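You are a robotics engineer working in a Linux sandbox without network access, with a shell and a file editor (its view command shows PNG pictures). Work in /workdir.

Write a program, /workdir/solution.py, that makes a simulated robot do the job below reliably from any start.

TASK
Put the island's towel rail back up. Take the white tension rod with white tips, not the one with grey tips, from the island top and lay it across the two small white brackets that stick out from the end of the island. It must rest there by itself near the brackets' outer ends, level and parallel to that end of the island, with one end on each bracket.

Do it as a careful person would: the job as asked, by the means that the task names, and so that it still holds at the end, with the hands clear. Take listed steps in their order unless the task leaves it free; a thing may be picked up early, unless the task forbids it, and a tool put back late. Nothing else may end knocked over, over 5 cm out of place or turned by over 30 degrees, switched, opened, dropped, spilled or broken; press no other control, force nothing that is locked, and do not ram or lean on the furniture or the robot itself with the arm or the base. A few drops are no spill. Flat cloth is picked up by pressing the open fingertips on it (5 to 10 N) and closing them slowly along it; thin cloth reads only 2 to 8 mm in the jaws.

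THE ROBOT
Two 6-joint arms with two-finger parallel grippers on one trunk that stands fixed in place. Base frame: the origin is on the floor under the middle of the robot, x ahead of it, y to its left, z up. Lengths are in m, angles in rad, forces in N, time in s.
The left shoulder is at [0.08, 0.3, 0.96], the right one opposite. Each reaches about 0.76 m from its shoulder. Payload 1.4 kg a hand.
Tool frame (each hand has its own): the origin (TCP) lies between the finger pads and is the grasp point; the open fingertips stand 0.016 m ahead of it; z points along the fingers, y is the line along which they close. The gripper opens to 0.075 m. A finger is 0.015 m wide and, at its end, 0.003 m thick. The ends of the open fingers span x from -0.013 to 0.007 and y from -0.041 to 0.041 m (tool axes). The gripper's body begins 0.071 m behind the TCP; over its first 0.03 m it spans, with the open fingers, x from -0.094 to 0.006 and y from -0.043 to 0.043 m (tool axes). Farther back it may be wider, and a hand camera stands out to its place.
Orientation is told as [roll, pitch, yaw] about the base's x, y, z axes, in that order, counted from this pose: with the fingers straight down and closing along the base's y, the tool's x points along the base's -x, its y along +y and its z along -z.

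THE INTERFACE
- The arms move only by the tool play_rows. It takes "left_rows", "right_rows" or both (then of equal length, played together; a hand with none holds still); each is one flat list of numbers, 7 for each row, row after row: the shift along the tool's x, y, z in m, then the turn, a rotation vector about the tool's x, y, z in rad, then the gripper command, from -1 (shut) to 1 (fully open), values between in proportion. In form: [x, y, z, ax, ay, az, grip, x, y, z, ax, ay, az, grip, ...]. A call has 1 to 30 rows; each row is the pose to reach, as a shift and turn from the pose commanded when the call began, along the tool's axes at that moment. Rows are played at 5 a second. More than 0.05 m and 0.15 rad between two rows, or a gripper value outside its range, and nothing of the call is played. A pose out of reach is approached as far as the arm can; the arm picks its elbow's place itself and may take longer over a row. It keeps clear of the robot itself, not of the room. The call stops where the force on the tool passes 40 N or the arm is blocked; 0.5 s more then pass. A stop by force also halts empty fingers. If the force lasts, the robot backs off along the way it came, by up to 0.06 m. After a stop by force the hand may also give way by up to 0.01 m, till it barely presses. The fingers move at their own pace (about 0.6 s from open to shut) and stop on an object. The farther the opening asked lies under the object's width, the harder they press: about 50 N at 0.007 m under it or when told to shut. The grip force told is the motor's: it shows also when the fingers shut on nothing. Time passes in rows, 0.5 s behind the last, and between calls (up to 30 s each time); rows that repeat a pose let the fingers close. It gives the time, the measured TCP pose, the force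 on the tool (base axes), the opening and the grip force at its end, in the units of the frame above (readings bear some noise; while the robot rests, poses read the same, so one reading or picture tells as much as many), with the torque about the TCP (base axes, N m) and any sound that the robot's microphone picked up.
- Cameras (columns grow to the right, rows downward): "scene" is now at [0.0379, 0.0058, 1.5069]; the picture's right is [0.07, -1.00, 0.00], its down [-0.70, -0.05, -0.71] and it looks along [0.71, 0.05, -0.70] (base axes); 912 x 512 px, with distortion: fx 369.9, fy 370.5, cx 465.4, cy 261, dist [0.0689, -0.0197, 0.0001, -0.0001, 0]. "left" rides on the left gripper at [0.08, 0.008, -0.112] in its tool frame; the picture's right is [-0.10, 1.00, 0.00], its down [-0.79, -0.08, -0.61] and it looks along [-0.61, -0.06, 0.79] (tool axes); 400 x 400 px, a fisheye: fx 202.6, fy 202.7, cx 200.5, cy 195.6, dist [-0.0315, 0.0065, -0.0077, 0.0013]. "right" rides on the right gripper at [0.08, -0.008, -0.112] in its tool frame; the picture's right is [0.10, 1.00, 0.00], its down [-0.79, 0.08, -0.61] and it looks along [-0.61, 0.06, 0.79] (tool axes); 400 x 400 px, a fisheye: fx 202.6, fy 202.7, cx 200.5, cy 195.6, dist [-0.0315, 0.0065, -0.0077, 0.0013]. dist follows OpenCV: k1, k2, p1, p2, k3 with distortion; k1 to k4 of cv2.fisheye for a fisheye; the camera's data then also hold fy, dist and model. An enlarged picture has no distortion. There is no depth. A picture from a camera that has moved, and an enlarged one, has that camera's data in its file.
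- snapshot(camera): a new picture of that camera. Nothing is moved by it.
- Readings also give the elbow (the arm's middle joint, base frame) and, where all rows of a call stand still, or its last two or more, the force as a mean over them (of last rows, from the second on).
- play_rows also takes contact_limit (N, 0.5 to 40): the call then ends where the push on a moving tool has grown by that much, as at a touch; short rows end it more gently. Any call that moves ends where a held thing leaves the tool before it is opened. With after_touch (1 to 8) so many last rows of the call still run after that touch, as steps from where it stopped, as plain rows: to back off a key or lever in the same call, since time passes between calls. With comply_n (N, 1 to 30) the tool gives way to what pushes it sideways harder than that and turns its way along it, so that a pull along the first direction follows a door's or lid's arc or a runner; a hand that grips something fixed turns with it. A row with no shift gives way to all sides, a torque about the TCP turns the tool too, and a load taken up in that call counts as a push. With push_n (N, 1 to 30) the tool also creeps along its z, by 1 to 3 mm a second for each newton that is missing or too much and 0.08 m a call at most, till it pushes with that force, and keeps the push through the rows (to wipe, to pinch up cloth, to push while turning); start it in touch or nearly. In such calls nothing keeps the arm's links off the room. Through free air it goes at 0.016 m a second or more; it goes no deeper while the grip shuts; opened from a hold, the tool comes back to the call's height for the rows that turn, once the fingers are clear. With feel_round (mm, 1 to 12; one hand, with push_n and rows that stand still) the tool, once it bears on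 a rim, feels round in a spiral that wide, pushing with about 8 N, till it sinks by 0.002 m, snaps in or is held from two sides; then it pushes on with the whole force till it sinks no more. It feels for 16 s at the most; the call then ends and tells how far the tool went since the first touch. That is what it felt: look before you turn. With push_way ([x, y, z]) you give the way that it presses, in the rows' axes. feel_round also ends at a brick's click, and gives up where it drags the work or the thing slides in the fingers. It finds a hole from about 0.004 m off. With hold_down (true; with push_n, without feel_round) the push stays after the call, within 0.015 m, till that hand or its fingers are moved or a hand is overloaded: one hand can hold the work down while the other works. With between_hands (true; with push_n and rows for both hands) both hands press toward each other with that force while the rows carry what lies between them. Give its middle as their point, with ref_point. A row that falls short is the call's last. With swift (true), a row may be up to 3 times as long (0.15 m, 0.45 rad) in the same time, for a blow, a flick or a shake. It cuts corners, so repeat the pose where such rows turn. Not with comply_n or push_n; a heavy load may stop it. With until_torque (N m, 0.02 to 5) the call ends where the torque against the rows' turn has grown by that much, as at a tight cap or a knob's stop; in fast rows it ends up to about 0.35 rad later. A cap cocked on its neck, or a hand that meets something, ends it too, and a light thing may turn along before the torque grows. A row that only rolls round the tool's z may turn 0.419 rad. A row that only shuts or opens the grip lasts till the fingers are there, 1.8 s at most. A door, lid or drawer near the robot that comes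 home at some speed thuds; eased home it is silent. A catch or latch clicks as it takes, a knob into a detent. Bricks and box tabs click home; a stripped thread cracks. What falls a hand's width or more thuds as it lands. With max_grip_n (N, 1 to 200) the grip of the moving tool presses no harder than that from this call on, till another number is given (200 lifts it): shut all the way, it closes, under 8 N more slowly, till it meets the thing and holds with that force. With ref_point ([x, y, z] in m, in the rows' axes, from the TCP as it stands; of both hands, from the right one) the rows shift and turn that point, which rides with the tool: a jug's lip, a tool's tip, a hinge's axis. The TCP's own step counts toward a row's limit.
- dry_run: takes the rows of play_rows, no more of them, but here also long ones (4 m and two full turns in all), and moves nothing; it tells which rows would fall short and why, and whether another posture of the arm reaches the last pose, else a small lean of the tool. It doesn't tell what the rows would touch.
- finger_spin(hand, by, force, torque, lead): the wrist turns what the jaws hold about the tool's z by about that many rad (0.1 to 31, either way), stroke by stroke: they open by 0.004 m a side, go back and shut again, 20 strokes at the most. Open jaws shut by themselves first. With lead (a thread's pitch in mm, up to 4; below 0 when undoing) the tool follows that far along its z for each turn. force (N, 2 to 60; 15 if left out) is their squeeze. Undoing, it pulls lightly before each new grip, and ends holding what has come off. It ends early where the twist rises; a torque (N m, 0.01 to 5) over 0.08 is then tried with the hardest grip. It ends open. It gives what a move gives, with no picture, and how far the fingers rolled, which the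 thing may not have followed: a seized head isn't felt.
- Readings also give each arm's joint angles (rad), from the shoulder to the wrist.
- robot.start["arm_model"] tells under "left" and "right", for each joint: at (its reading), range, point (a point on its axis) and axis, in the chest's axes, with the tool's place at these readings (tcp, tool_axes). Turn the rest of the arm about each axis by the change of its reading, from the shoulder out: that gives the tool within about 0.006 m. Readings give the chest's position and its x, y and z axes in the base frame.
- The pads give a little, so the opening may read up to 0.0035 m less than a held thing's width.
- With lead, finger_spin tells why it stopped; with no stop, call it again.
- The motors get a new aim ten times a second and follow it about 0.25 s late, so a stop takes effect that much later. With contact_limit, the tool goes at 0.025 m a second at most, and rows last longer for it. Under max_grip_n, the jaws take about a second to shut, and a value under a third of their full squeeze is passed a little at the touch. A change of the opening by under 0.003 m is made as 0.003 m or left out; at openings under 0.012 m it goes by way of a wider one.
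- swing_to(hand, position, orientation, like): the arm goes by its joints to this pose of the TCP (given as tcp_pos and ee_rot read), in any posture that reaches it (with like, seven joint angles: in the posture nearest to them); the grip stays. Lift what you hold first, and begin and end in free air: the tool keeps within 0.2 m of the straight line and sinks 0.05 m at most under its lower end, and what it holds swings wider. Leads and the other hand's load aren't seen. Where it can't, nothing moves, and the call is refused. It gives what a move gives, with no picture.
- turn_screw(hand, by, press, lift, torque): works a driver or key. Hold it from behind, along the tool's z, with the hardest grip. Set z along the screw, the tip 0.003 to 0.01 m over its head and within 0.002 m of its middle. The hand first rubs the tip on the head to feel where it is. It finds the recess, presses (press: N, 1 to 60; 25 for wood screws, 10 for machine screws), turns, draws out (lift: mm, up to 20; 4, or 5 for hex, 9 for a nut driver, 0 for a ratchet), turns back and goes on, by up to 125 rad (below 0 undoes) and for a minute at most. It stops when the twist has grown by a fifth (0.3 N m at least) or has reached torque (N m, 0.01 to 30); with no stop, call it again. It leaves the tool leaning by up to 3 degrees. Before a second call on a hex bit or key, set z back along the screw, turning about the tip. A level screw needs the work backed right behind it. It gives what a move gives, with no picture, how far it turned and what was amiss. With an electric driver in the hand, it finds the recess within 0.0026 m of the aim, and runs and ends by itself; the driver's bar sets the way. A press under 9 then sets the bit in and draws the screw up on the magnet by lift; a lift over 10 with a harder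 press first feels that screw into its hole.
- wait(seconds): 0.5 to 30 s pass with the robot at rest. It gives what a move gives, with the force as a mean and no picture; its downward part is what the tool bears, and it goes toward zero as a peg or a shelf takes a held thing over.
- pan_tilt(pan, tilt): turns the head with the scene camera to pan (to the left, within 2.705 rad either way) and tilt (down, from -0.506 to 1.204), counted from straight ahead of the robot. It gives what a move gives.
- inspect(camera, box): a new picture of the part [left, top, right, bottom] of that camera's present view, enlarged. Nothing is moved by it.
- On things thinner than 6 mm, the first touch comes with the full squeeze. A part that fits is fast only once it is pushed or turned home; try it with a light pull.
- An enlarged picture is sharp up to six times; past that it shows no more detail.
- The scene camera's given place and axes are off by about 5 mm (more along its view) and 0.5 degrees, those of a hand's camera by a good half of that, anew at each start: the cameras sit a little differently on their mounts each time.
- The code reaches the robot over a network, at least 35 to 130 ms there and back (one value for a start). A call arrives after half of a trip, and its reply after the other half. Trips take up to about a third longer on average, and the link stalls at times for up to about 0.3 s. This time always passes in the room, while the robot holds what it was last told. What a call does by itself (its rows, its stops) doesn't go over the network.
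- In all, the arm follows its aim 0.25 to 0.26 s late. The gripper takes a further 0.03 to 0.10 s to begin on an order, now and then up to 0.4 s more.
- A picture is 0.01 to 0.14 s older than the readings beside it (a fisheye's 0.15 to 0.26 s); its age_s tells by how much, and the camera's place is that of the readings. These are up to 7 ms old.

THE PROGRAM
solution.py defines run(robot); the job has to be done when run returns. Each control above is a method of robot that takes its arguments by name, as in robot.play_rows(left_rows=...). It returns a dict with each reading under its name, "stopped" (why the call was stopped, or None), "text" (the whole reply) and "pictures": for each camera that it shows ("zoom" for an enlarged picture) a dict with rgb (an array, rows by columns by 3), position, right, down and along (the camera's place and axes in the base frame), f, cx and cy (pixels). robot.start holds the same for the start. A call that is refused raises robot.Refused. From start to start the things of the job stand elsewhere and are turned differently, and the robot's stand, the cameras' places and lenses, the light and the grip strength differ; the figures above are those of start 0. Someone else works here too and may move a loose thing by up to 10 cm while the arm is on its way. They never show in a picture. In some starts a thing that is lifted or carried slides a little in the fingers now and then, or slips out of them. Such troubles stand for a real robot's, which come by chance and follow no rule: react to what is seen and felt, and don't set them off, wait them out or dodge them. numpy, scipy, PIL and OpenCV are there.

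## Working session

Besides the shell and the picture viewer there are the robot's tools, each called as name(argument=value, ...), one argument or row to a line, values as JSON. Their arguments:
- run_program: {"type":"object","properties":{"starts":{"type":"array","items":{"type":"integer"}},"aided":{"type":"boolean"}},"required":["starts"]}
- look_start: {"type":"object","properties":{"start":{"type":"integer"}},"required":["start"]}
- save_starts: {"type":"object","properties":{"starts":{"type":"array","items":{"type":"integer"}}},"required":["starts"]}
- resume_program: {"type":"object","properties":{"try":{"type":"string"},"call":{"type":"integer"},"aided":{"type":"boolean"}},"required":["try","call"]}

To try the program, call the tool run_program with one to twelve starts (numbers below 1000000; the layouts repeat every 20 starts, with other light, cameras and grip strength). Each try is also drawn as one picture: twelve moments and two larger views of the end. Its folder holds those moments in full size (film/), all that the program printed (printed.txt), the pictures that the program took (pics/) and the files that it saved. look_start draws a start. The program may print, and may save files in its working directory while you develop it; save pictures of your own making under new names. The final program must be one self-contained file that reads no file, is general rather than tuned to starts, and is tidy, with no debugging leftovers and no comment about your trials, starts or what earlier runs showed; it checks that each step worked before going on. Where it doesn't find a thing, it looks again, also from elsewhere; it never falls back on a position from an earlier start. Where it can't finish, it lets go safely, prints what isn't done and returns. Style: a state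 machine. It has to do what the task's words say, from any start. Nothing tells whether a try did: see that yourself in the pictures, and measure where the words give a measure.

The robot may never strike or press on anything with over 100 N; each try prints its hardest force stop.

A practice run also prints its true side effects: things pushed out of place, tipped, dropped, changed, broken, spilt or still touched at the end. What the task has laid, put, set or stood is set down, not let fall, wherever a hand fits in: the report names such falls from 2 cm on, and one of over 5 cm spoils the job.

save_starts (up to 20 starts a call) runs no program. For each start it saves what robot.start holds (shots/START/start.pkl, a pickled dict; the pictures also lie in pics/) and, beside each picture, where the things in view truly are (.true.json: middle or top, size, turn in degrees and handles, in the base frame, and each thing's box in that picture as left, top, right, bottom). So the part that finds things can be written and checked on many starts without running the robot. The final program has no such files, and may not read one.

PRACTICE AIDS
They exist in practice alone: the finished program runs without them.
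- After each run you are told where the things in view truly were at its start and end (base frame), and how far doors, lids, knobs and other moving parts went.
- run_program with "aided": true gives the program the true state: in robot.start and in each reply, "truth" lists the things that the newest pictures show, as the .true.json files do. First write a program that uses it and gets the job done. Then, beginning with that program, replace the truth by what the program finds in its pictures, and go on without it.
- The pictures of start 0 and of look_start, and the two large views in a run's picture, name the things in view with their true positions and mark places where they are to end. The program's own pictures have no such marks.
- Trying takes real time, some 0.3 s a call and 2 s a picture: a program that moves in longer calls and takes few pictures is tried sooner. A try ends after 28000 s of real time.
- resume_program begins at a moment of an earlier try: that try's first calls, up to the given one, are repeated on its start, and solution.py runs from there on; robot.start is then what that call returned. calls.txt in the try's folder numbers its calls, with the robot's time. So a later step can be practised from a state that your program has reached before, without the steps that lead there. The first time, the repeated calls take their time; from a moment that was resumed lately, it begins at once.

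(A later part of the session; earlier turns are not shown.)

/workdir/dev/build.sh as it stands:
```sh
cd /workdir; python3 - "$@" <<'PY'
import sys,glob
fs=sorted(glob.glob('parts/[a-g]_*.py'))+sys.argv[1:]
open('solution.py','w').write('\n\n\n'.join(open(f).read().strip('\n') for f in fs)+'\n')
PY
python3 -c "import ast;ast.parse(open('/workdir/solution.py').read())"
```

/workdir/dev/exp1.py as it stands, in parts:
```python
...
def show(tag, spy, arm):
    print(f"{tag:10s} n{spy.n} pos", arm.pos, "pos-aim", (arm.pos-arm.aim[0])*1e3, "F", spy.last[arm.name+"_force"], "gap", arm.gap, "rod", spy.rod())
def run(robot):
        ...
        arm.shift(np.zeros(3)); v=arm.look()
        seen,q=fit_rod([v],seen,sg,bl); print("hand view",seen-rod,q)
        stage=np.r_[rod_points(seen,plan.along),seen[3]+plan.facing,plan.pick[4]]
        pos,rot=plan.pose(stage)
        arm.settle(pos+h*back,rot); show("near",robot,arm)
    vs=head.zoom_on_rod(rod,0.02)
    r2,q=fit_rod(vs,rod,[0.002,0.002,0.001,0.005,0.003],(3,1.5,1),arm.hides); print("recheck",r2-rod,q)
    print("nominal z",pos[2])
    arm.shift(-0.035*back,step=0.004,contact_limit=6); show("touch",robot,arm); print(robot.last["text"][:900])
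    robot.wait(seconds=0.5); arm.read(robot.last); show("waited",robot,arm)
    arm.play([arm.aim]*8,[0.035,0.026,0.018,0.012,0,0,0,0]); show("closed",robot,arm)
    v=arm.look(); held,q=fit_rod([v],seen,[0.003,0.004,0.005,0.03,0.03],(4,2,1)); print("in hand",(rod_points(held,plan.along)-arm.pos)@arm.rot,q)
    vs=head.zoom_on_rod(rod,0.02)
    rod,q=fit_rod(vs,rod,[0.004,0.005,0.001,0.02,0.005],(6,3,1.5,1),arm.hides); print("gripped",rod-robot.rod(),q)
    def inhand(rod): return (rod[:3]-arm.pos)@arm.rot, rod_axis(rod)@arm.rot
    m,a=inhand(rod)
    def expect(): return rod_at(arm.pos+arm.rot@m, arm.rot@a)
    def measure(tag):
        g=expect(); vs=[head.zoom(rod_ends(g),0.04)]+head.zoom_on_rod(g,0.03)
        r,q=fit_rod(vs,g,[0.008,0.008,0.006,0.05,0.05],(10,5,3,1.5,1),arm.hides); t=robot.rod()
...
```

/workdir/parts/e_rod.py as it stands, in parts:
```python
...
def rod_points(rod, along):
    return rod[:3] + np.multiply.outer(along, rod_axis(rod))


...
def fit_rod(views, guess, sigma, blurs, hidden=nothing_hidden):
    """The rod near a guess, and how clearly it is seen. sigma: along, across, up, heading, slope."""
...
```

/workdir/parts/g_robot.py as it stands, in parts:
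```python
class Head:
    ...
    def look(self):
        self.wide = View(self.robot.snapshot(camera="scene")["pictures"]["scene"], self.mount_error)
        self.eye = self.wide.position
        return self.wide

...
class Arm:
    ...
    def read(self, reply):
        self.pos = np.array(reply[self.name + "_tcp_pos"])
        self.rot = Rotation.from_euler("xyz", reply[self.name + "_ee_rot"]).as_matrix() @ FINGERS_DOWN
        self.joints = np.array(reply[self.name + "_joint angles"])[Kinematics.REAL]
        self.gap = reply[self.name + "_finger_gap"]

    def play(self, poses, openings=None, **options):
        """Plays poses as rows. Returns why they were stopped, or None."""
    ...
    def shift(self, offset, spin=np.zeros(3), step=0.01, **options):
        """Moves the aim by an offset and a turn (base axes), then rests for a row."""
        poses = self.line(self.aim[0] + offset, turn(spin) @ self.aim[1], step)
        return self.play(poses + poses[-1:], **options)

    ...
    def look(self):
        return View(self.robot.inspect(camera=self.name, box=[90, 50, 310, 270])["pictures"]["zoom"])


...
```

```bash
cd /workdir && cat parts/f_plan.py parts/g_robot.py
```

```text
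HOVER, LIFT = 0.05, 0.035
LEANS = np.radians(np.arange(-20, 36, 5))
ROLLS = np.radians(sorted(np.arange(-45, 45.1, 2.5), key=abs))
ROOM = 0.07


def hand_pose(hold, heading, lean, roll):
    """The tool's pose with the fingertips round a level rod at the point `hold`.

    The hand leans along the rod (toward its camera if positive) and rolls about the rod.
    """
    rod_frame = turn_about(UP, heading) @ turn_about(X, roll)
    leaning = turn_about(Y, -np.asarray(lean)) @ FINGERS_DOWN
    tips_below = -(leaning[..., 2, :] @ FINGERTIP_CORNERS.T).min(-1)
    return hold + rod_frame[..., 2] * (tips_below - 0.006)[..., None], rod_frame @ leaning


def least_roll(model, holds, heading, lean):
    """For each candidate, the smallest roll with which the arm reaches all its holds (NaN if none does)."""
    rolls = np.full(len(lean), np.nan)
    for roll in ROLLS:
        left = np.flatnonzero(np.isnan(rolls))
        if len(left):
            poses = [hand_pose(hold[left], heading[left], lean[left], np.full(len(left), roll)) for hold in holds]
            rolls[left[np.all([model.solve(*pose)[1] > ROOM for pose in poses], 0)]] = roll
    return rolls


class Plan:
    """How one arm takes the rod and carries it. A stage is (x, y, z of the hold, heading, roll)."""

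    def __init__(self, arm, along, lean, facing, stages):
        self.arm, self.along, self.lean, self.facing = arm, along, lean, facing
        self.pick, self.over_edge, self.rest = stages

    def pose(self, stage):
        return hand_pose(stage[:3], stage[3], self.lean, stage[4])

    def route(self):
        """The stages from the lifted rod to the rod over the brackets."""
        return [np.r_[stage[:2], LYING_Z + LIFT, stage[3:]] for stage in (self.pick, self.over_edge, self.rest)]

    def rod(self, stage):
        rod = np.r_[stage[:3], stage[3] + self.facing, 0]
        rod[:3] -= self.along * rod_axis(rod)
        return rod

    def route_is_free(self):
        route = self.route()
        stages = np.vstack([np.linspace(a, b, 12) for a, b in zip(route, route[1:])])
        poses = hand_pose(stages[:, :3], stages[:, 3], np.full(len(stages), self.lean), stages[:, 4])
        joints, room = self.arm.model.solve(*poses)
        if room.min() < 0.02 or abs(np.diff(joints, axis=0)).max() > 0.6:
            return False
        for q, stage in zip(joints, stages):
            starts, ends, radii = (part[:3] for part in self.arm.model.capsules(q))
            if (segment_distance(*rod_ends(self.rod(stage)), starts, ends) < radii + 0.03).any():
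                return False
        return True

    def blindness(self, eye):
        """How much of the resting rod the arm hides from the head camera, its ends counting most."""
        rod = self.rod(self.rest)
        spots = np.array([-0.2, -0.185, -0.15, -0.1, 0.065, 0.09, 0.15, 0.185, 0.2])
        q = self.arm.model.solve(*self.pose(self.rest))[0][0]
        hidden = self.arm.model.hides(q, eye, rod[:3] + spots[:, None] * rod_axis(rod))
        return hidden @ [2, 2, 1, 1, 1, 1, 1, 2, 2] / 13


def plan_transfer(arms, rod, island, eye):
    """The plan with the most upright, best balanced and best seen grasp, or None."""
    along, lean, facing, way = (a.ravel() for a in np.meshgrid(
        np.arange(-0.10, 0.041, 0.02), LEANS, [0, np.pi], [-np.pi / 2, np.pi / 2]))
    pick = rod[:3] + along[:, None] * rod_axis(rod)
    pick_heading, rest_heading = rod[3] + facing, island.heading + way + facing
    rest = island.point([REST_X, 0, RESTING_Z]) + along[:, None] * turn_about(UP, island.heading + way)[..., 0]
    over_edge = rest + island.rot @ [0.03 - REST_X, 0, LYING_Z + LIFT - RESTING_Z]
    options = []
    for arm in arms:
        rolls = np.array([least_roll(arm.model, [pick, pick + LIFT * UP], pick_heading, lean),
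                          least_roll(arm.model, [over_edge], rest_heading, lean),
                          least_roll(arm.model, [rest, rest + (LYING_Z + LIFT - RESTING_Z) * UP], rest_heading, lean)])
        cost = ((rolls[0] / 0.2) ** 2 + (rolls[1] / 0.8) ** 2 + (rolls[2] / 0.2) ** 2 + (lean / 0.55) ** 2
                + ((along - BALANCE_POINT) / 0.06) ** 2 + 0.2 * abs(wrap(rest_heading - pick_heading)))
        for i in np.argsort(cost)[:min(40, np.isfinite(cost).sum())]:
            final = pick_heading[i] + wrap(rest_heading[i] - pick_heading[i])
            stages = (np.r_[pick[i], pick_heading[i], rolls[0, i]], np.r_[over_edge[i], final, rolls[1, i]],
                      np.r_[rest[i], final, rolls[2, i]])
            plan = Plan(arm, along[i], lean[i], facing[i], stages)
            options.append((cost[i] + 4 * plan.blindness(eye), plan))
    return next((plan for _, plan in sorted(options, key=lambda o: o[0]) if plan.route_is_free()), None)
class Head:
    """The scene camera."""

    def __init__(self, robot):
        self.robot, self.mount_error, self.wide = robot, np.zeros(6), None
        self.eye = np.array(robot.start["pictures"]["scene"]["position"])

    def turn_to(self, point):
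        self.robot.pan_tilt(pan=float(np.arctan2(point[1], point[0] + 0.045)),
                            tilt=float(min(np.arctan2(self.eye[2] - point[2], np.hypot(*point[:2]) - 0.03), 1.2)))
        self.mount_error = np.zeros(6)

    def look(self):
        self.wide = View(self.robot.snapshot(camera="scene")["pictures"]["scene"], self.mount_error)
        self.eye = self.wide.position
        return self.wide

    def zoom(self, points, margin):
        """An enlarged picture of the points and a margin (m) round them."""
        pixels = self.wide.project(np.vstack([points + margin * way for way in (X, -X, Y, -Y)]))
        low, high = pixels.min(0), pixels.max(0)
        size = self.wide.size * np.clip(max((high - low) / self.wide.size), 1 / 6, 1)
        corner = np.clip((low + high - size) / 2, 0, self.wide.size - size)
        reply = self.robot.inspect(camera="scene", box=[int(round(v)) for v in (*corner, *(corner + size))])
        return View(reply["pictures"]["zoom"], self.mount_error)

    def zoom_on_rod(self, rod, margin):
        """An enlarged picture of each half of the rod."""
        return [self.zoom(rod_points(rod, [0.02 * end, ROD_HALF * end]), margin) for end in (-1, 1)]


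class Arm:
    """One arm. `aim` is its commanded pose; pos and rot are where the motors say it has got to."""

    def __init__(self, robot, name):
        self.robot, self.name = robot, name
        self.model = Kinematics(robot.start["arm_model"][name], np.array(robot.start["chest position"]))
        self.read(robot.start)
        self.aim, self.opening = (self.pos, self.rot), FULL_GAP

    def read(self, reply):
        self.pos = np.array(reply[self.name + "_tcp_pos"])
        self.rot = Rotation.from_euler("xyz", reply[self.name + "_ee_rot"]).as_matrix() @ FINGERS_DOWN
        self.joints = np.array(reply[self.name + "_joint angles"])[Kinematics.REAL]
        self.gap = reply[self.name + "_finger_gap"]

    def play(self, poses, openings=None, **options):
        """Plays poses as rows. Returns why they were stopped, or None."""
        openings = np.broadcast_to(self.opening if openings is None else openings, len(poses))
        for first in range(0, len(poses), 30):
            (pos0, rot0), batch = self.aim, list(zip(poses, openings))[first:first + 30]
            rows = [[*(pos - pos0) @ rot0, *turn_of(rot0.T @ rot), 2 * opening / FULL_GAP - 1]
                    for (pos, rot), opening in batch]
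            reply = self.robot.play_rows(**{self.name + "_rows": np.ravel(rows).tolist()}, **options)
            self.read(reply)
            self.aim, self.opening = batch[-1]
            if reply["stopped"]:
                self.aim = (self.pos, self.rot)
                return reply["stopped"]
        return None

    def swing(self, *postures):
        """Goes through joint postures, starting from the commanded one."""
        q0, poses = self.model.solve(*self.aim)[0][0], []
        for q1 in postures:
            count = 1 + int(abs(q1 - q0).sum() / 0.075)
            poses += [self.model.pose(q) for q in np.linspace(q0, q1, count + 1)[1:]]
            q0 = q1
        return self.play(thin_out(poses, self.aim))

    def line(self, pos, rot, step):
        (pos0, rot0), spin = self.aim, turn_of(rot @ self.aim[1].T)
        count = 1 + int(max(np.linalg.norm(pos - pos0), np.linalg.norm(spin) / 4) / step)
        return [(pos0 + t * (pos - pos0), turn(t * spin) @ rot0) for t in np.linspace(0, 1, count + 1)[1:]]

    def shift(self, offset, spin=np.zeros(3), step=0.01, **options):
        """Moves the aim by an offset and a turn (base axes), then rests for a row."""
        poses = self.line(self.aim[0] + offset, turn(spin) @ self.aim[1], step)
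        return self.play(poses + poses[-1:], **options)

    def settle(self, pos, rot, tolerance=0.002, step=0.01):
        """Moves till the readings, not just the aim, are at the pose."""
        for _ in range(4):
            offset, spin = pos - self.pos, turn_of(rot @ self.rot.T)
            if max(np.linalg.norm(offset), np.linalg.norm(spin) / 6) < tolerance:
                break
            stop = self.shift(offset, spin, step)
            if stop:
                return stop
        return None

    def hides(self, eye, points):
        return self.model.hides(self.joints, eye, points)

    def look(self):
        return View(self.robot.inspect(camera=self.name, box=[90, 50, 310, 270])["pictures"]["zoom"])


def thin_out(poses, start, step=0.035):
    """Drops poses as long as neighbours stay within a comfortable row of each other."""
    kept = [start]
    for pose, following in zip(poses, poses[1:]):
        pos, rot = kept[-1]
        if max(np.linalg.norm(following[0] - pos), np.linalg.norm(turn_of(following[1] @ rot.T)) / 4) > step:
            kept.append(pose)
    return kept[1:] + poses[-1:]
```

```bash
cd /workdir && ls runs/007_start1 runs/007_start1/pics && head -c 5000 runs/007_start1/printed.txt
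```

```text
runs/007_start1:
calls.txt
film
film.png
log.pkl
pics
printed.txt
solution.py

runs/007_start1/pics:
000_left.json
000_left.png
000_right.json
000_right.png
000_scene.json
000_scene.png
007_scene.json
007_scene.png
009_scene.json
009_scene.png
010_zoom.json
010_zoom.png
011_zoom.json
011_zoom.png
012_zoom.json
012_zoom.png
013_scene.json
013_scene.png
014_zoom.json
014_zoom.png
019_zoom.json
019_zoom.png
026_zoom.json
026_zoom.png
028_zoom.json
028_zoom.png
029_zoom.json
029_zoom.png
034_zoom.json
034_zoom.png
035_zoom.json
035_zoom.png
036_zoom.json
036_zoom.png
037_zoom.json
037_zoom.png
038_zoom.json
038_zoom.png
039_zoom.json
039_zoom.png
043_zoom.json
043_zoom.png
044_zoom.json
044_zoom.png
045_zoom.json
045_zoom.png
050_zoom.json
050_zoom.png
051_zoom.json
051_zoom.png
052_zoom.json
052_zoom.png
058_zoom.json
058_zoom.png
059_zoom.json
059_zoom.png
060_zoom.json
060_zoom.png
072_zoom.json
072_zoom.png
073_zoom.json
073_zoom.png
074_zoom.json
074_zoom.png
081_zoom.json
081_zoom.png
island [ 0.5125 -0.0618  0.    ] -0.005589265798329958 [ 0.0043 -0.0014  0.0011 -0.0007  0.0007  0.0026]
rod [ 0.5889  0.0514  0.9294  2.1263 -0.0015] 0.7277484508852164 1.0249422 [ 0.0074 -0.0028 -0.0006 -0.003  -0.0015]
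plan left 0.020000000000000018 [35. 10.  0.]
hover      n14 pos [0.5723 0.0657 0.9912] pos-aim [2.9747 2.8908 1.6109] F [8.4, -3.4, 3.1] gap 0.0451 rod [0.5813 0.0542 0.93   2.1322 0.    ]
hand view [ 0.0013  0.0011  0.0059 -0.029   0.0116] 0.8165119271602063
near       n20 pos [0.5762 0.0663 0.9688] pos-aim [-0.4967  0.6472 -8.0848] F [5.9, -2.9, 1.5] gap 0.0451 rod [0.5813 0.0542 0.93   2.1322 0.    ]
hand view [-0.0006  0.0028  0.0074 -0.028   0.0138] 0.8443913279763804
near       n23 pos [0.5745 0.0676 0.9687] pos-aim [ 0.6495 -0.2552 -6.9693] F [5.2, -2.7, 0.1] gap 0.0451 rod [0.5813 0.0542 0.93   2.1322 0.    ]
recheck [-0.0018 -0.0001  0.0015 -0.0002 -0.0008] 0.6681880843599101
nominal z 0.9479883691235095
  [stop] 26 stopped in row 3 (left hand): the force on the tool changed by as much as was asked; the commanded pose now lies on the row's line, as far along as the tool got {'clock': 37.7}
touch      n26 pos [0.5736 0.0671 0.9649] pos-aim [0. 0. 0.] F [5.3, -2.7, 2.0] gap 0.0451 rod [0.5813 0.0542 0.93   2.1322 0.    ]
clock: 37.7
left_tcp_pos: [0.5736, 0.0671, 0.9649]
left_ee_rot: [0.213, -0.602, -1.168]
left_force: [5.3, -2.7, 2.0]
left_ft_torque: [0.01, 0.0, 0.01]
left_finger_gap: 0.0451
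left_gripper_force: 0.2
left_joint angles: [0.401, 0.796, 0.0, 0.855, 0.895, 1.339, -0.627]
left_elbow: [0.252, 0.218, 1.1452]
right_tcp_pos: [0.0511, -0.5671, 1.0705]
right_ee_rot: [-0.005, -0.293, -1.597]
right_force: [0.7, 0.0, -0.9]
right_ft_torque: [-0.01, 0.01, 0.01]
right_finger_gap: 0.075
right_gripper_force: 0.0
right_joint angles: [-1.602, -0.059, 0.0, 1.508, 1.401, 1.574, -0.005]
right_elbow: [0.0598, -0.3039, 1.224]
left joints allow a turn about the tool's z of: [1.396, -2.793]
chest position: [0.0, 0.0001, 0.9602]
chest axes: [[1.0, 0.0, 0.0], [0.0, 1.0, 0.0], [0.0, 0.0, 1.0]]
head pan, tilt: [-0.096, 0.846]
stopped in row 3 (left hand): the force on the tool changed by as much as was asked; the comman
waited     n27 pos [0.5739 0.0679 0.9646] pos-aim [ 0.3  0.8 -0.3] F [2.8, -2.1, 0.6] gap 0.0451 rod [0.5813 0.0542 0.93   2.1322 0.    ]
closed     n28 pos [0.574  0.068  0.9618] pos-aim [ 0.4  0.9 -3.1] F [-1.4, 1.3, -1.6] gap 0.0 rod [0.5813 0.0542 0.93   2.1322 0.    ]
in hand [0.0144 0.0006 0.0205] 0.4474584360723384
gripped [ 0.0057 -0.0028  0.0009 -0.0069 -0.0032] 0.6732682348746393
lying guess-true [ 0.0057 -0.0028  0.0009 -0.0069 -0.0032] fit-true [-0.0001 -0.0046  0.0076  0.0148  0.0213] 0.71 true inhand [ 0.0051 -0.0061  0.0346] [ 0.8157 -0.0318 -0.5775]
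lifted     n35 pos [0.5738 0.0685 1.0088] pos-aim [0.2 1.4 8.9] F [-4.3, 1.6, -1.7] gap 0.0 rod [0.5813 0.0542 0.93   2.1322 0.    ]
edge       n36 pos [ 0.5418 -0.0367  0.9829] pos-aim [2.9781 5.2878 8.1492] F [-2.7, 0.9, -0.2] gap 0.0 rod [0.5813 0.0542 0.93   2.1322 0.    ]
edge guess-true [-0.0306 -0.1118  0.0232 -0.5208 -0.0117] fit-true [-0.028  -0.1058  0.0295 -0.4819 -0.107 ] 0.15 true inhand [0.1106 0.0196 0.0004] [ 0.5932 -0.4834 -0.6438]
out        n40 pos [ 0.4474 -0.0394  0.9722] pos-aim [ 6.2728  2.0418 -3.2215] F [6.3, -3.2, 2.2] gap 0.0 rod [0.5813 0.0542 0.93   2.1322 0.    ]
above      n42 pos [ 0.4392 -0.0477  0.934 ] pos-aim [1.5854 3.3079 6.949 ] F [4.0, -1.6, 1.8] gap 0.0 rod [0.5813 0.0542 0.93   2.1322 0.    ]
above guess-true [-0.1409 -0.115  -0.023  -0.566   0.003 ] fit-true [-0.1138 -0.1428 -0.003  -0.4252 -0.1384] 0.18 true inhand [ 0.1023  0.1312 -0.054 ] [ 0.6768 -0.6143 -0.4057]
close guess-true [-0.1416 -0.1152 -0.0345 -0.5667  0.0027] fit-true [-0.1357 -0.1219 -0.0469 -0.5745  0.1362] 0.13 true inhand [ 0.092   0.1419 -0.0631] [ 0.6454 -0.7188 -0.2582]
close      n55 pos [ 0.412  -0.0081  0.9128] pos-aim [ 0.6141  3.6001 -2.495 ] F [-2.3, 1.2, -1.0] gap 0.0 rod [0.5813 0.0542 0.93   2.1322 0.    ]
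down       n56 pos [ 0.414  -0.0105  0.9137] pos-aim [2.6141 1.2001 2.405 ] F [0.3, -0.1, 1.1] gap 0.0 rod [0.5813 0.0542 0.93   2.1322 0.    ]
down       n57 pos [ 0.4151 -0.0106  0.9123] pos-aim [3.7141 1.1001 5.005 ] F [-1.1, -0.4, 1.0] gap 0.0 rod [0.5813 0.0542 0.93   2.1322 0.    ]
down       n58 pos [ 0.4157 -0.0112  0.911 ] pos-aim [4.3141 0.5001 7.705 ] F [0.3, -0.6, 1.8] gap 0.0 rod [0.5813 0.0542 0.93   2.1322 0.    ]
down       n59 pos [ 0.4148 -0.0112  0.906 ] pos-aim [3.4141 0.5001 6.705 ] F [0.9, -0.7, 1.1] gap 0.0 rod [0.5813 0.0542 0.93   2.1322 0.    ]
down       n60 pos [ 0.4148 -0.0103  0.9019] pos-aim [3.4141 1.4001 6.605 ] F [-0.4, -0.2, 1.2] gap 0.0 rod [0.5813 0.0542 0.93   2.1322 0.    ]
down       n61 pos [ 0.4148 -0.0108  0.8974] pos-aim [3.4141 0.9001 6.105 ] F [-1.1, 1.1, 1.0] gap 0.0 rod [0.5813 0.0542 0.93   2.1322 0.    ]
down guess-true [-0.1377 -0.1179 -0.0496 -0.5699 -0.0157] fit-true [-0.1365 -0.1174 -0.0547 -0.6551  0.0426] 0.15 true inhand [ 0.0739  0.148  -0
```

```bash
cd /workdir && cat runs/007_start1/calls.txt | head -45; cat dev/mont.py; python3 dev/mont.py view/m.png 3 1.2 runs/007_start1/pics/019_zoom.png runs/007_start1/pics/026_zoom.png runs/007_start1/pics/034_zoom.png runs/007_start3/pics/0{19,20,21,22,23,24,25,26,27}_zoom.png 2>&1 | tail -3; ls runs/007_start3/pics | grep png; head -c 1800 runs/007_start3/printed.txt
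```

```text
1 1.6 s play_rows
2 7.2 s play_rows
3 8.7 s play_rows
4 14.1 s play_rows
5 14.2 s snapshot
6 16.6 s pan_tilt
7 16.7 s snapshot
8 16.8 s inspect
9 16.9 s inspect
10 16.9 s inspect
11 17.7 s snapshot
12 18.9 s inspect
13 26.3 s play_rows
14 28.3 s play_rows
15 29.3 s play_rows
16 29.4 s inspect
17 30.9 s play_rows
18 32.0 s play_rows
19 33.0 s play_rows
20 34.0 s play_rows
21 35.0 s play_rows
22 35.0 s inspect
23 36.1 s play_rows
24 36.2 s inspect
25 36.3 s inspect
26 37.7 s play_rows
27 38.8 s wait
28 41.0 s play_rows
29 41.0 s inspect
30 41.2 s inspect
31 41.3 s inspect
32 41.8 s inspect
33 41.9 s inspect
34 42.0 s inspect
35 44.4 s play_rows
36 46.8 s play_rows
37 46.8 s inspect
38 46.9 s inspect
39 47.0 s inspect
40 49.7 s play_rows
41 51.3 s play_rows
42 52.5 s play_rows
43 52.5 s inspect
44 52.6 s inspect
45 52.7 s inspect
import sys,cv2,numpy as np
out,cols,scale=sys.argv[1],int(sys.argv[2]),float(sys.argv[3])
ims=[]
for f in sys.argv[4:]:
    im=cv2.imread(f); im=cv2.resize(im,None,fx=scale,fy=scale,interpolation=cv2.INTER_AREA if scale<1 else cv2.INTER_CUBIC)
    cv2.putText(im,f.replace('runs/','').replace('/pics','').replace('view/','')[:-4],(5,15),0,0.45,(0,0,255),1); ims.append(im)
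h=max(i.shape[0] for i in ims); w=max(i.shape[1] for i in ims)
ims=[np.pad(i,((0,h-i.shape[0]),(0,w-i.shape[1]),(0,0))) for i in ims]
while len(ims)%cols: ims.append(np.zeros_like(ims[0]))
cv2.imwrite(out,np.vstack([np.hstack(ims[i:i+cols]) for i in range(0,len(ims),cols)]))
                         ~~~~~~~~~~^^^^^^^^^^^^^^^^^^^^^^^^^^^^^^^^^^^^^^^^^^^^^^^^^^^^^^^^^^^^^^^^^^^^^^^^^^^^^^^^^^^^^^^^
cv2.error: OpenCV(4.12.0) /io/opencv/modules/imgproc/src/resize.cpp:4208: error: (-215:Assertion failed) !ssize.empty() in function 'resize'

000_left.png
000_right.png
000_scene.png
007_scene.png
009_scene.png
010_zoom.png
011_zoom.png
012_zoom.png
013_scene.png
014_zoom.png
018_zoom.png
025_zoom.png
026_zoom.png
027_zoom.png
032_zoom.png
033_zoom.png
034_zoom.png
035_zoom.png
036_zoom.png
037_zoom.png
041_zoom.png
042_zoom.png
043_zoom.png
048_zoom.png
049_zoom.png
050_zoom.png
053_zoom.png
054_zoom.png
055_zoom.png
066_zoom.png
067_zoom.png
068_zoom.png
075_zoom.png
island [0.3977 0.321  0.    ] 0.7909900699393363 [ 0.0052  0.0008  0.0003 -0.0012 -0.0001  0.0059]
rod [0.454  0.4428 0.9289 5.1688 0.0003] 0.7737283227166959 1.0000843 [-0.0014  0.0058 -0.0011  6.2859  0.0003]
plan left -0.01999999999999999 [10.   2.5  0. ]
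hover      n13 pos [0.4413 0.4616 0.9923] pos-aim [-1.4756  2.0581  2.4473] F [-9.3, -4.7, -4.6] gap 0.0451 rod [ 0.4553  0.4369  0.93   -1.1191  0.    ]
hand view [ 0.0063  0.0013  0.0083 -0.0467 -0.0458] 0.8134379385530583
near       n19 pos [0.4501 0.4615 0.969 ] pos-aim [-0.8741  0.4355  1.3961] F [-4.5, -1.6, -1.6] gap 0.0451 rod [ 0.4553  0.4369  0.93   -1.1191  0.    ]
hand view [ 0.005   0.0022  0.009  -0.0464 -0.0454] 0.8001588309344686
near       n21 pos [0.4501 0.4615 0.969 ] pos-aim [-0.8741  0.4355  1.3961] F [-3.8, -3.1, -2.3] gap 0.0451 rod [ 0.4553  0.4369  0.93   -1.1191  0.    ]
recheck [-0.0002 -0.0013  0.0005 -0.0002  0.0003] 0.6017439376741444
nominal z 0.9498552208002221
  [stop] 24 stopped in row 3 (left hand): the force on the tool changed by as much as was asked; the commanded pose now lies on the row's line, as far along as the tool got {'clock': 34.6}
touch      n24 pos [0.4495 0.461  0.967 ] pos-aim [0. 0. 0.] F [-6.5, -2.1, -3.6] gap 0.0451 rod [ 0.4553  0.4369  0.93   -1.1191  0.    ]
clock: 34.6
left_tcp_pos: [0.4495, 0.461, 0.967]
left_ee_rot: [0.035, -0.173, -1.168]
left_force: [-6.5, -2.1, -3.6]
left_ft_torque: [0.02, -0.08, 0.01]
left_finger_gap: 0.0451
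left_gripper_force: 0.0
left_joint angles: [-0.356, 0.571, 0.0, 1.121, 1.407, 1.4, -1.518]
left_elbow: [0.2118, 0.3571, 1.1819]
right_tcp_pos: [0.0526, -0.5706, 1.0688]
right_ee_rot: [-0.005, -0.29, -1.597]
right_force: [-0.1, -1.6, 0.5]
right_ft_torque: [0.01, -0.03, 0.02]
right_finger_gap: 0.0749
right_gripper_force: 0.2
right_joi
```

```bash
cd /workdir && python3 dev/mont.py view/m.png 3 1.0 runs/007_start1/pics/019_zoom.png runs/007_start1/pics/026_zoom.png runs/007_start1/pics/034_zoom.png runs/007_start3/pics/0{18,25,32}_zoom.png; grep -A3 "stopped in row" runs/007_start1/printed.txt | cut -c1-400
```

```text
  [stop] 26 stopped in row 3 (left hand): the force on the tool changed by as much as was asked; the commanded pose now lies on the row's line, as far along as the tool got {'clock': 37.7}
touch      n26 pos [0.5736 0.0671 0.9649] pos-aim [0. 0. 0.] F [5.3, -2.7, 2.0] gap 0.0451 rod [0.5813 0.0542 0.93   2.1322 0.    ]
clock: 37.7
left_tcp_pos: [0.5736, 0.0671, 0.9649]
--
stopped in row 3 (left hand): the force on the tool changed by as much as was asked; the comman
waited     n27 pos [0.5739 0.0679 0.9646] pos-aim [ 0.3  0.8 -0.3] F [2.8, -2.1, 0.6] gap 0.0451 rod [0.5813 0.0542 0.93   2.1322 0.    ]
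closed     n28 pos [0.574  0.068  0.9618] pos-aim [ 0.4  0.9 -3.1] F [-1.4, 1.3, -1.6] gap 0.0 rod [0.5813 0.0542 0.93   2.1322 0.    ]
in hand [0.0144 0.0006 0.0205] 0.4474584360723384
```

View /workdir/view/m.png

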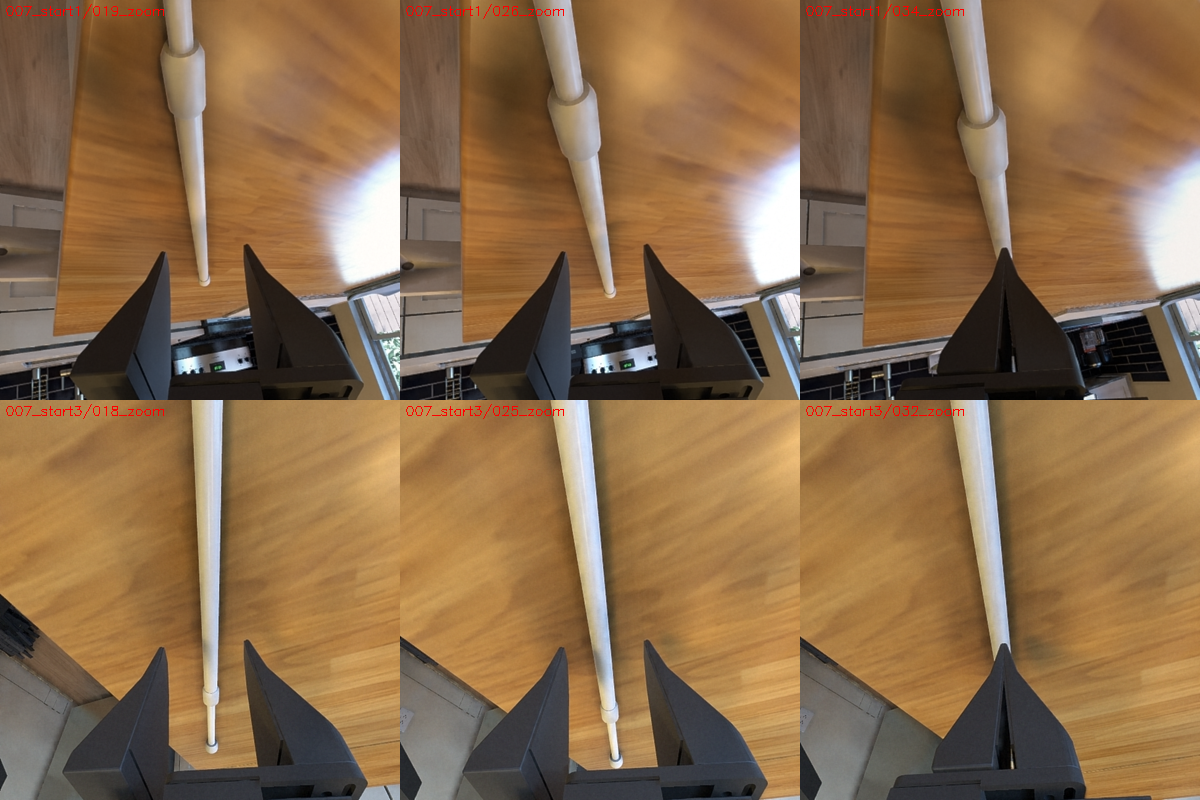

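```bash
cd /workdir && python3 - <<'EOF'
s=open('dev/exp1.py').read()
old=s[s.index('    arm.shift(-0.035*back,step=0.004,contact_limit=6)'):s.index('    v=arm.look(); held,q=')]
new='''    for i in range(3):
        z0=arm.pos.copy()
        arm.play([arm.aim]*5,push_n=2,push_way=(-back@arm.aim[1]).tolist()); show("touch",robot,arm); print("   ",robot.last["text"].split("head pan")[1][20:300])
        arm.aim=(arm.aim[0]+arm.pos-z0,arm.aim[1])
    v=arm.look(); held,q=fit_rod([v],seen,[0.003,0.004,0.005,0.03,0.03],(4,2,1)); print("at touch",held-rod,(rod_points(held,plan.along)-arm.pos)@arm.rot,q)
    arm.play([arm.aim]*8,[0.035,0.026,0.018,0.012,0,0,0,0]); show("closed",robot,arm)
'''
s=s.replace(old,new)
open('dev/exp1.py','w').write(s)
EOF
bash dev/build.sh dev/exp1.py
```

```text
(no output)
```

run_program(
  starts=[1,3],
  aided=true,
)

```text
start 1: the program ran to its end; ended at 89 s after 74 calls; force stops 0; side effects: rod was dropped, not set down; picture: runs/008_start1/film.png
truly, at the start (base frame, m): white-tipped tension rod middle [0.611, 0.007, 0.93], turned 122.0 degrees; sprung end of the white-tipped tension rod middle [0.511, 0.166, 0.93], slid to -0.0 (shut 0.0, open 0.05)
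truly, at the end (base frame, m): white-tipped tension rod middle [0.355, 0.0, 0.008], turned 97.0 degrees
truly, parts that move: sprung end of the white-tipped tension rod slides from 0 (shut) to 50 (open) mm: -0 at the start, -0 to -0 on the way, -0 at the end; right island drawer slides from 0 (shut) to 300 (open) mm: 0 at the start, 0 to 0 on the way, 0 at the end
gap 0.011 rod [ 0.4443 -0.0514  0.9471  1.6186  0.0372]
above      n46 pos [ 0.4269 -0.0367  0.9552] pos-aim [  1.5582   4.6106 -10.9733] F [2.2, 0.5, -0.1] gap 0.011 rod [ 0.424  -0.0503  0.9426  1.5708  0.0106]
above guess-true [ 0.0178 -0.0137 -0.0324 -0.0083 -0.0175] fit-true [ 0.0255 -0.0157 -0.0285 -0.0013 -0.0035] 0.67 true inhand [-0.0038 -0.0024  0.0182] [ 0.8062 -0.0431 -0.5901]
close guess-true [ 0.0262 -0.0153 -0.0285 -0.0046 -0.003 ] fit-true [ 0.0244 -0.0159 -0.0291  0.0006  0.007 ] 0.68 true inhand [-0.0046 -0.003   0.0186] [ 0.8063 -0.0463 -0.5896]
close      n60 pos [ 0.421  -0.0315  0.9371] pos-aim [ 1.1782  2.2623 -2.8538] F [-2.1, 0.6, -0.4] gap 0.011 rod [ 0.4166 -0.0463  0.9258  1.5602 -0.0213]
down       n61 pos [ 0.4206 -0.0315  0.9343] pos-aim [ 0.7782  2.2623 -1.6538] F [0.2, -0.6, 1.0] gap 0.011 rod [ 0.4166 -0.0463  0.9231  1.5602 -0.016 ]
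down       n62 pos [ 0.4207 -0.0315  0.9302] pos-aim [ 0.8782  2.2623 -1.7538] F [0.2, 0.3, 1.5] gap 0.011 rod [ 0.4166 -0.0463  0.9191  1.5602 -0.016 ]
down       n63 pos [ 0.4202 -0.0306  0.9252] pos-aim [ 0.3782  3.1623 -2.7538] F [0.2, 0.0, 1.2] gap 0.011 rod [ 0.4156 -0.0453  0.9141  1.5602 -0.016 ]
down       n64 pos [ 0.4212 -0.0316  0.9215] pos-aim [ 1.3782  2.1623 -2.4538] F [0.2, -0.6, 0.8] gap 0.011 rod [ 0.4169 -0.0463  0.9101  1.5548 -0.016 ]
down       n65 pos [ 0.4208 -0.0314  0.9172] pos-aim [ 0.9782  2.3623 -2.7538] F [0.4, -0.5, 1.6] gap 0.011 rod [ 0.4166 -0.0463  0.9061  1.5602 -0.016 ]
down       n66 pos [ 0.4208 -0.0315  0.9146] pos-aim [ 0.9782  2.2623 -1.3538] F [0.2, 0.2, 0.7] gap 0.011 rod [ 0.4166 -0.0463  0.9031  1.5602 -0.016 ]
down guess-true [ 0.0248 -0.0166 -0.0293  0.0008  0.0057] fit-true [ 0.0247 -0.0163 -0.0301  0.0005  0.0093] 0.69 true inhand [-0.0051 -0.0035  0.0182] [ 0.8056 -0.0461 -0.5907]
loose      n70 pos [ 0.4214 -0.0317  0.9135] pos-aim [ 1.5782  2.0623 -2.4538] F [-2.0, 1.5, 1.0] gap 0.0163 rod [0.3482 0.0553 0.008  1.693  0.    ]
open       n71 pos [ 0.4215 -0.0316  0.9134] pos-aim [ 1.6782  2.1623 -2.5538] F [-1.3, 0.0, 0.4] gap 0.0363 rod [0.3482 0.0553 0.008  1.693  0.    ]
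up         n72 pos [ 0.4205 -0.0318  0.9631] pos-aim [  0.6782   1.9623 -12.8538] F [-1.7, 1.2, -2.5] gap 0.0363 rod [0.3482 0.0553 0.008  1.693  0.    ]
end        n74 pos [ 0.4205 -0.0318  0.9631] pos-aim [  0.6782   1.9623 -12.8538] F [-0.9, 0.4, -2.2] gap 0.0363 rod [0.3482 0.0553 0.008  1.693  0.    ]
final local [[-0.1397 -0.0821  0.008 ]
 [-0.1905  0.3151  0.008 ]]

start 3: the program ran to its end; ended at 78 s after 66 calls; force stops 0; side effects: rod was dropped, not set down; picture: runs/008_start3/film.png
truly, at the start (base frame, m): white-tipped tension rod middle [0.431, 0.487, 0.93], turned -64.0 degrees; right island drawer middle [0.573, 0.6, 0.784], slid to 0.0 (shut 0.0, open 0.3); sprung end of the white-tipped tension rod middle [0.513, 0.318, 0.93], slid to -0.0 (shut 0.0, open 0.05)
truly, at the end (base frame, m): white-tipped tension rod middle [0.417, 0.219, 0.008], turned 141.0 degrees; right island drawer middle [0.573, 0.6, 0.784], slid to 0.0 (shut 0.0, open 0.3)
truly, parts that move: right island drawer slides from 0 (shut) to 300 (open) mm: 0 at the start, 0 to 0 on the way, 0 at the end; sprung end of the white-tipped tension rod slides from 0 (shut) to 50 (open) mm: -0 at the start, -0 to -0 on the way, -0 at the end
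206  2.4042 -4.3725] F [2.4, 1.4, 1.5] gap 0.0112 rod [ 0.3451  0.2725  0.9603 -0.7403 -0.0478]
above      n40 pos [0.3196 0.2688 0.943 ] pos-aim [-1.3641  0.6675 -1.8044] F [0.9, -0.6, 0.6] gap 0.0112 rod [ 0.3335  0.2552  0.9313 -0.7249 -0.0853]
above guess-true [ 0.0137  0.0144 -0.0216 -0.051   0.0875] fit-true [-0.0034  0.0125 -0.01   -0.0762  0.1239] 0.68 true inhand [-0.0176 -0.0001  0.0144] [-0.974   0.0401  0.2231]
close guess-true [-0.0043  0.0135 -0.0101 -0.0693  0.0944] fit-true [-0.0015  0.015  -0.0152 -0.0903  0.1463] 0.74 true inhand [-0.0186 -0.0005  0.014 ] [-0.9804  0.033   0.1944]
close      n52 pos [0.3369 0.2672 0.9212] pos-aim [ 0.8045 -2.2242 -0.983 ] F [2.2, 0.4, 0.9] gap 0.0112 rod [ 0.3509  0.2551  0.9092 -0.6831 -0.1224]
down       n53 pos [0.3366 0.2675 0.9181] pos-aim [ 0.5045 -1.9242 -0.083 ] F [0.5, 0.5, 2.0] gap 0.0112 rod [ 0.351   0.255   0.9061 -0.6831 -0.1066]
down       n54 pos [0.3359 0.2671 0.9149] pos-aim [-0.1955 -2.3242  0.717 ] F [-0.5, 0.4, 1.2] gap 0.0112 rod [ 0.3501  0.2551  0.9037 -0.6797 -0.0956]
down       n55 pos [0.3355 0.2673 0.9118] pos-aim [-0.5955 -2.1242  1.617 ] F [-0.8, 0.7, 2.0] gap 0.0112 rod [ 0.3502  0.2551  0.9006 -0.6797 -0.0797]
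down       n56 pos [0.3352 0.2675 0.9082] pos-aim [-0.8955 -1.9242  2.017 ] F [-1.7, 0.5, 2.7] gap 0.0112 rod [ 0.3492  0.2551  0.8974 -0.6797 -0.0638]
down       n57 pos [0.335  0.2678 0.9029] pos-aim [-1.0955 -1.6242  0.717 ] F [-0.4, 0.6, 1.1] gap 0.0112 rod [ 0.3493  0.255   0.8922 -0.6797 -0.032 ]
down       n58 pos [0.3359 0.2686 0.8992] pos-aim [-0.1955 -0.8242  1.017 ] F [-0.6, 0.3, 2.4] gap 0.0112 rod [ 0.3503  0.256   0.8891 -0.6797 -0.016 ]
down guess-true [-0.0026  0.0152 -0.0175 -0.0988  0.015 ] fit-true [-0.005   0.013  -0.0106 -0.0937  0.1603] 0.75 true inhand [-0.0186  0.      0.011 ] [-0.997   0.041   0.0651]
loose      n62 pos [0.3359 0.2689 0.8974] pos-aim [-0.1955 -0.5242 -0.783 ] F [-0.9, 0.2, 2.0] gap 0.0161 rod [0.3737 0.2551 0.008  2.4609 0.    ]
open       n63 pos [0.3359 0.2691 0.8974] pos-aim [-0.1955 -0.3242 -0.783 ] F [-0.8, 0.6, 0.5] gap 0.036 rod [0.3737 0.2541 0.008  2.4609 0.    ]
up         n64 pos [0.3342 0.2701 0.9511] pos-aim [-1.8955  0.6758 -7.083 ] F [0.7, -0.2, -1.7] gap 0.036 rod [0.3737 0.2541 0.008  2.4609 0.    ]
end        n66 pos [0.3342 0.2701 0.9511] pos-aim [-1.8955  0.6758 -7.083 ] F [0.7, -0.4, -2.2] gap 0.036 rod [0.3737 0.2541 0.008  2.4609 0.    ]
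final local [[-0.0444 -0.2293  0.008 ]
 [-0.084   0.1691  0.008 ]]
```

```bash
cd /workdir && for s in 1 3; do sed -n '1,26p' runs/008_start$s/printed.txt | cut -c1-260; done; cat dev/common.py
```

```text
island [ 0.5127 -0.062   0.    ] -0.005022494355029299 [ 0.004  -0.0016  0.0012 -0.0005  0.0007  0.0024]
rod [0.5898 0.0509 0.9289 2.1281 0.    ] 0.7224941133565846 1.0181036 [ 0.0083 -0.0033 -0.0011 -0.0012  0.    ]
plan left 0.020000000000000018 [35. 10.  0.]
hover      n14 pos [0.5701 0.0663 0.9939] pos-aim [-0.1146  4.0175  4.8141] F [-5.8, 1.4, -0.8] gap 0.0451 rod [0.5813 0.0542 0.93   2.1322 0.    ]
hand view [ 0.0005  0.0016  0.0061 -0.0311  0.0109] 0.8210145519269223
near       n20 pos [0.5756 0.0669 0.9699] pos-aim [-1.2223  0.7545 -1.8451] F [-3.5, 0.2, -0.8] gap 0.0451 rod [0.5813 0.0542 0.93   2.1322 0.    ]
hand view [-0.0004  0.002   0.007  -0.0305  0.0108] 0.8418032576640447
near       n23 pos [0.5759 0.0672 0.9677] pos-aim [ 0.0684  0.5151 -0.7696] F [2.7, -2.2, 1.9] gap 0.0451 rod [0.5813 0.0542 0.93   2.1322 0.    ]
recheck [-0.0013 -0.0002  0.001   0.0005  0.0002] 0.6576548472613745
nominal z 0.9470283559081103
touch      n26 pos [0.5774 0.0685 0.9532] pos-aim [  1.5684   1.8151 -15.2696] F [5.1, -3.6, 2.4] gap 0.0451 rod [0.5813 0.0542 0.93   2.1322 0.    ]
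    46]
touch      n27 pos [0.5785 0.0693 0.943 ] pos-aim [  1.1684   1.3151 -10.9696] F [5.8, -2.6, 3.6] gap 0.0451 rod [0.5813 0.0542 0.93   2.1322 0.    ]
    46]
touch      n28 pos [0.5786 0.0693 0.9426] pos-aim [ 0.1684  0.5151 -1.1696] F [5.3, -2.0, 5.7] gap 0.0451 rod [0.5813 0.0542 0.93   2.1322 0.    ]
    46]
at touch [-0.0011  0.0007  0.007  -0.0304  0.0157] [ 0.0034 -0.0012  0.0053] 0.7960000182412992
closed     n30 pos [0.579  0.0689 0.9419] pos-aim [ 0.4684  0.1151 -1.4696] F [4.0, -1.1, 3.8] gap 0.011 rod [0.5868 0.0568 0.93   2.1441 0.    ]
in hand [0.0029 0.0029 0.0056] 0.742585486311252
gripped [ 0.0058 -0.0038  0.0003 -0.0055 -0.0009] 0.6588507966477085
lying guess-true [ 0.0058 -0.0038  0.0003 -0.0055 -0.0009] fit-true [-0.0009 -0.0055  0.0078  0.016   0.0234] 0.7 true inhand [-0.0048 -0.0014  0.018 ] [ 0.8063 -0.0428 -0.5899]
lifted     n37 pos [0.5774 0.0705 0.9734] pos-aim [-1.1316  1.7151 -4.9696] F [-7.7, 3.0, -2.5] gap 0.011 rod [0.5838 0.0578 0.9613 2.1441 0.0053]
edge       n38 pos [ 0.5417 -0.0357  0.9691] pos-aim [ 2.7005  6.4635 -5.6508] F [-0.3, 0.2, 0.3] gap 0.011 rod [ 0.5435 -0.0484  0.9556  1.6345  0.0106]
edge guess-true [ 0.0042 -0.0076  0.0024 -0.0086  0.0007] fit-true [ 0.0287 -0.0128 -0.024  -0.0164 -0.0129] 0.54 true inhand [-0.0029 -0.003   0.0182] [ 0.806  -0.0459 -0.5902]
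out        n42 pos [ 0.4462 -0.0387  0.9603] pos-aim [  4.8955   2.9729 -15.1215] F [4.5, -2.6, 0.2] gap 0.011 rod [ 0.4443 -0.0514  0.9471  1.6186  0.0372]
above      n46 pos [ 0.4269 -0.0367  0.9552] pos-aim [  1.5582   4.6106 -10.9733] F [2.2, 0.5, -0.1] gap 0.011 rod [ 0.424  -0.0503  0.9426  1.5708  0.0106]
island [0.3974 0.3209 0.    ] 0.7910493583241842 [ 0.0051  0.0008  0.0005 -0.0014 -0.0001  0.0057]
rod [0.4537 0.4426 0.9289 5.1685 0.0007] 0.7717422703901927 1.0014294 [-0.0018  0.0056 -0.0011  6.2855  0.0007]
plan left -0.01999999999999999 [10.   2.5  0. ]
hover      n13 pos [0.4407 0.4618 0.9913] pos-aim [-1.7553  2.4531  1.5237] F [-9.1, -4.1, -4.7] gap 0.0451 rod [ 0.4553  0.4369  0.93   -1.1191  0.    ]
hand view [ 0.0069  0.0011  0.0077 -0.0459 -0.0456] 0.8155837468574384
near       n17 pos [0.4516 0.4616 0.9687] pos-aim [-1.6157  3.0109  4.7009] F [-3.7, -0.7, 0.1] gap 0.0451 rod [ 0.4553  0.4369  0.93   -1.1191  0.    ]
hand view [ 0.0056  0.0015  0.0091 -0.0489 -0.0457] 0.8051167989586606
near       n19 pos [0.4516 0.4616 0.9687] pos-aim [-1.6157  3.0109  4.7009] F [-3.6, -0.9, -0.8] gap 0.0451 rod [ 0.4553  0.4369  0.93   -1.1191  0.    ]
recheck [-0.0002 -0.0011  0.0004  0.001   0.0002] 0.605074801252619
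nominal z 0.9498192835650183
touch      n22 pos [0.4533 0.4615 0.9538] pos-aim [  0.0843   2.9109 -10.1991] F [0.4, 0.6, 1.8] gap 0.0451 rod [ 0.4553  0.4369  0.93   -1.1191  0.    ]
    2]
touch      n23 pos [0.4537 0.4617 0.9413] pos-aim [-1.2157  3.2109 -7.7991] F [2.8, 1.5, 4.3] gap 0.0451 rod [ 0.4553  0.4369  0.93   -1.1191  0.    ]
    2]
touch      n24 pos [0.4538 0.4617 0.9413] pos-aim [-1.5157  3.0109  4.7009] F [3.1, 1.6, 4.7] gap 0.0448 rod [ 0.4553  0.4369  0.93   -1.1191  0.    ]
    2]
at touch [ 0.0046  0.0002  0.0022 -0.0546 -0.1419] [ 0.0019 -0.0036  0.007 ] 0.603705839442512
closed     n26 pos [0.455  0.4622 0.9413] pos-aim [-0.4157  3.5109  4.7009] F [0.9, 0.7, 2.9] gap 0.0112 rod [ 0.4629  0.4402  0.93   -1.1071  0.    ]
in hand [0.0031 0.003  0.0071] 0.5669268147077089
gripped [-0.0025  0.005  -0.0004  6.2855  0.0013] 0.6212297451772517
lying guess-true [-0.0025  0.005  -0.0004  0.0023  0.0013] fit-true [-0.0086  0.0023  0.0063  0.0026  0.0001] 0.74 true inhand [-0.0211 -0.0021  0.015 ] [-0.9833  0.0565  0.1731]
lifted     n33 pos [0.4525 0.4609 0.9698] pos-aim [-2.9157  2.2109 -1.7991] F [-5.0, -2.2, -2.9] gap 0.0112 rod [ 0.4606  0.439   0.959  -1.1143  0.    ]
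edge       n34 pos [0.4034 0.3586 0.9687] pos-aim [-0.8852  2.3284 -6.5725] F [5.0, 2.6, 1.4] gap 0.0112 rod [ 0.4172  0.3426  0.9579 -0.7364 -0.0373]
edge guess-true [-0.003   0.0016 -0.0008  0.0129  0.0324] fit-true [ 0.0143  0.0155 -0.0222 -0.0567  0.0686] 0.66 true inhand [-0.019  -0.0014  0.0142] [-0.9779  0.0464  0.204 ]
out        n38 pos [0.3317 0.2865 0.9709] pos-aim [-1.2206  2.4042 -4.3725] F [2.4, 1.4, 1.5] gap 0.0112 rod [ 0.3451  0.2725  0.9603 -0.7403 -0.0478]
above      n40 pos [0.3196 0.2688 0.943 ] pos-aim [-1.3641  0.6675 -1.8044] F [0.9, -0.6, 0.6] gap 0.0112 rod [ 0.3335  0.2552  0.9313 -0.7249 -0.0853]
import sys,glob,time,json,pickle,os; sys.path.insert(0,'/workdir/dev')
from lib import load
import numpy as np, cv2
np.set_printoptions(precision=4,suppress=True,linewidth=200)
def draw(view,outline,params,scale=1,hidden=None):
    im=cv2.resize(view.rgb[:,:,::-1].astype(np.uint8),None,fx=scale,fy=scale,interpolation=cv2.INTER_CUBIC)
    p,t,w=outline(params,view.position)
    h=hidden(view.position,p) if hidden else np.zeros(len(p),bool)
    for q,ww,hh in zip(view.project(p),w,h):
        if ww.any() and abs(q).max()<5000: cv2.circle(im,tuple(int(v) for v in ((q+0.5)*scale-0.5)*16),20,(0,0,255) if hh else (0,255,0),-1,cv2.LINE_AA,4)
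    return im
def pics(d,kind): return [f[:-4] for f in sorted(glob.glob(f'{d}/pics/*_{kind}.png'))]
def true_rod(s):
    th=json.load(open(f'/workdir/shots/{s%20}/pics/000_scene.true.json'))['things']
    t=th[0]; yaw=np.radians(t['yaw']); c=np.array(t['centre'])
    for e in th:
        if e['name'].startswith('sprung'): d=np.array(e['centre'])-c; yaw=np.arctan2(d[1],d[0])
    return np.r_[c+0.058*np.array([np.cos(yaw),np.sin(yaw),0]),yaw,0]
def corrected(v,p):
    import copy; w=copy.copy(v); w.position=v.position+p[6:9]; w.axes=v.axes@turn(p[3:6]).T; return w
```

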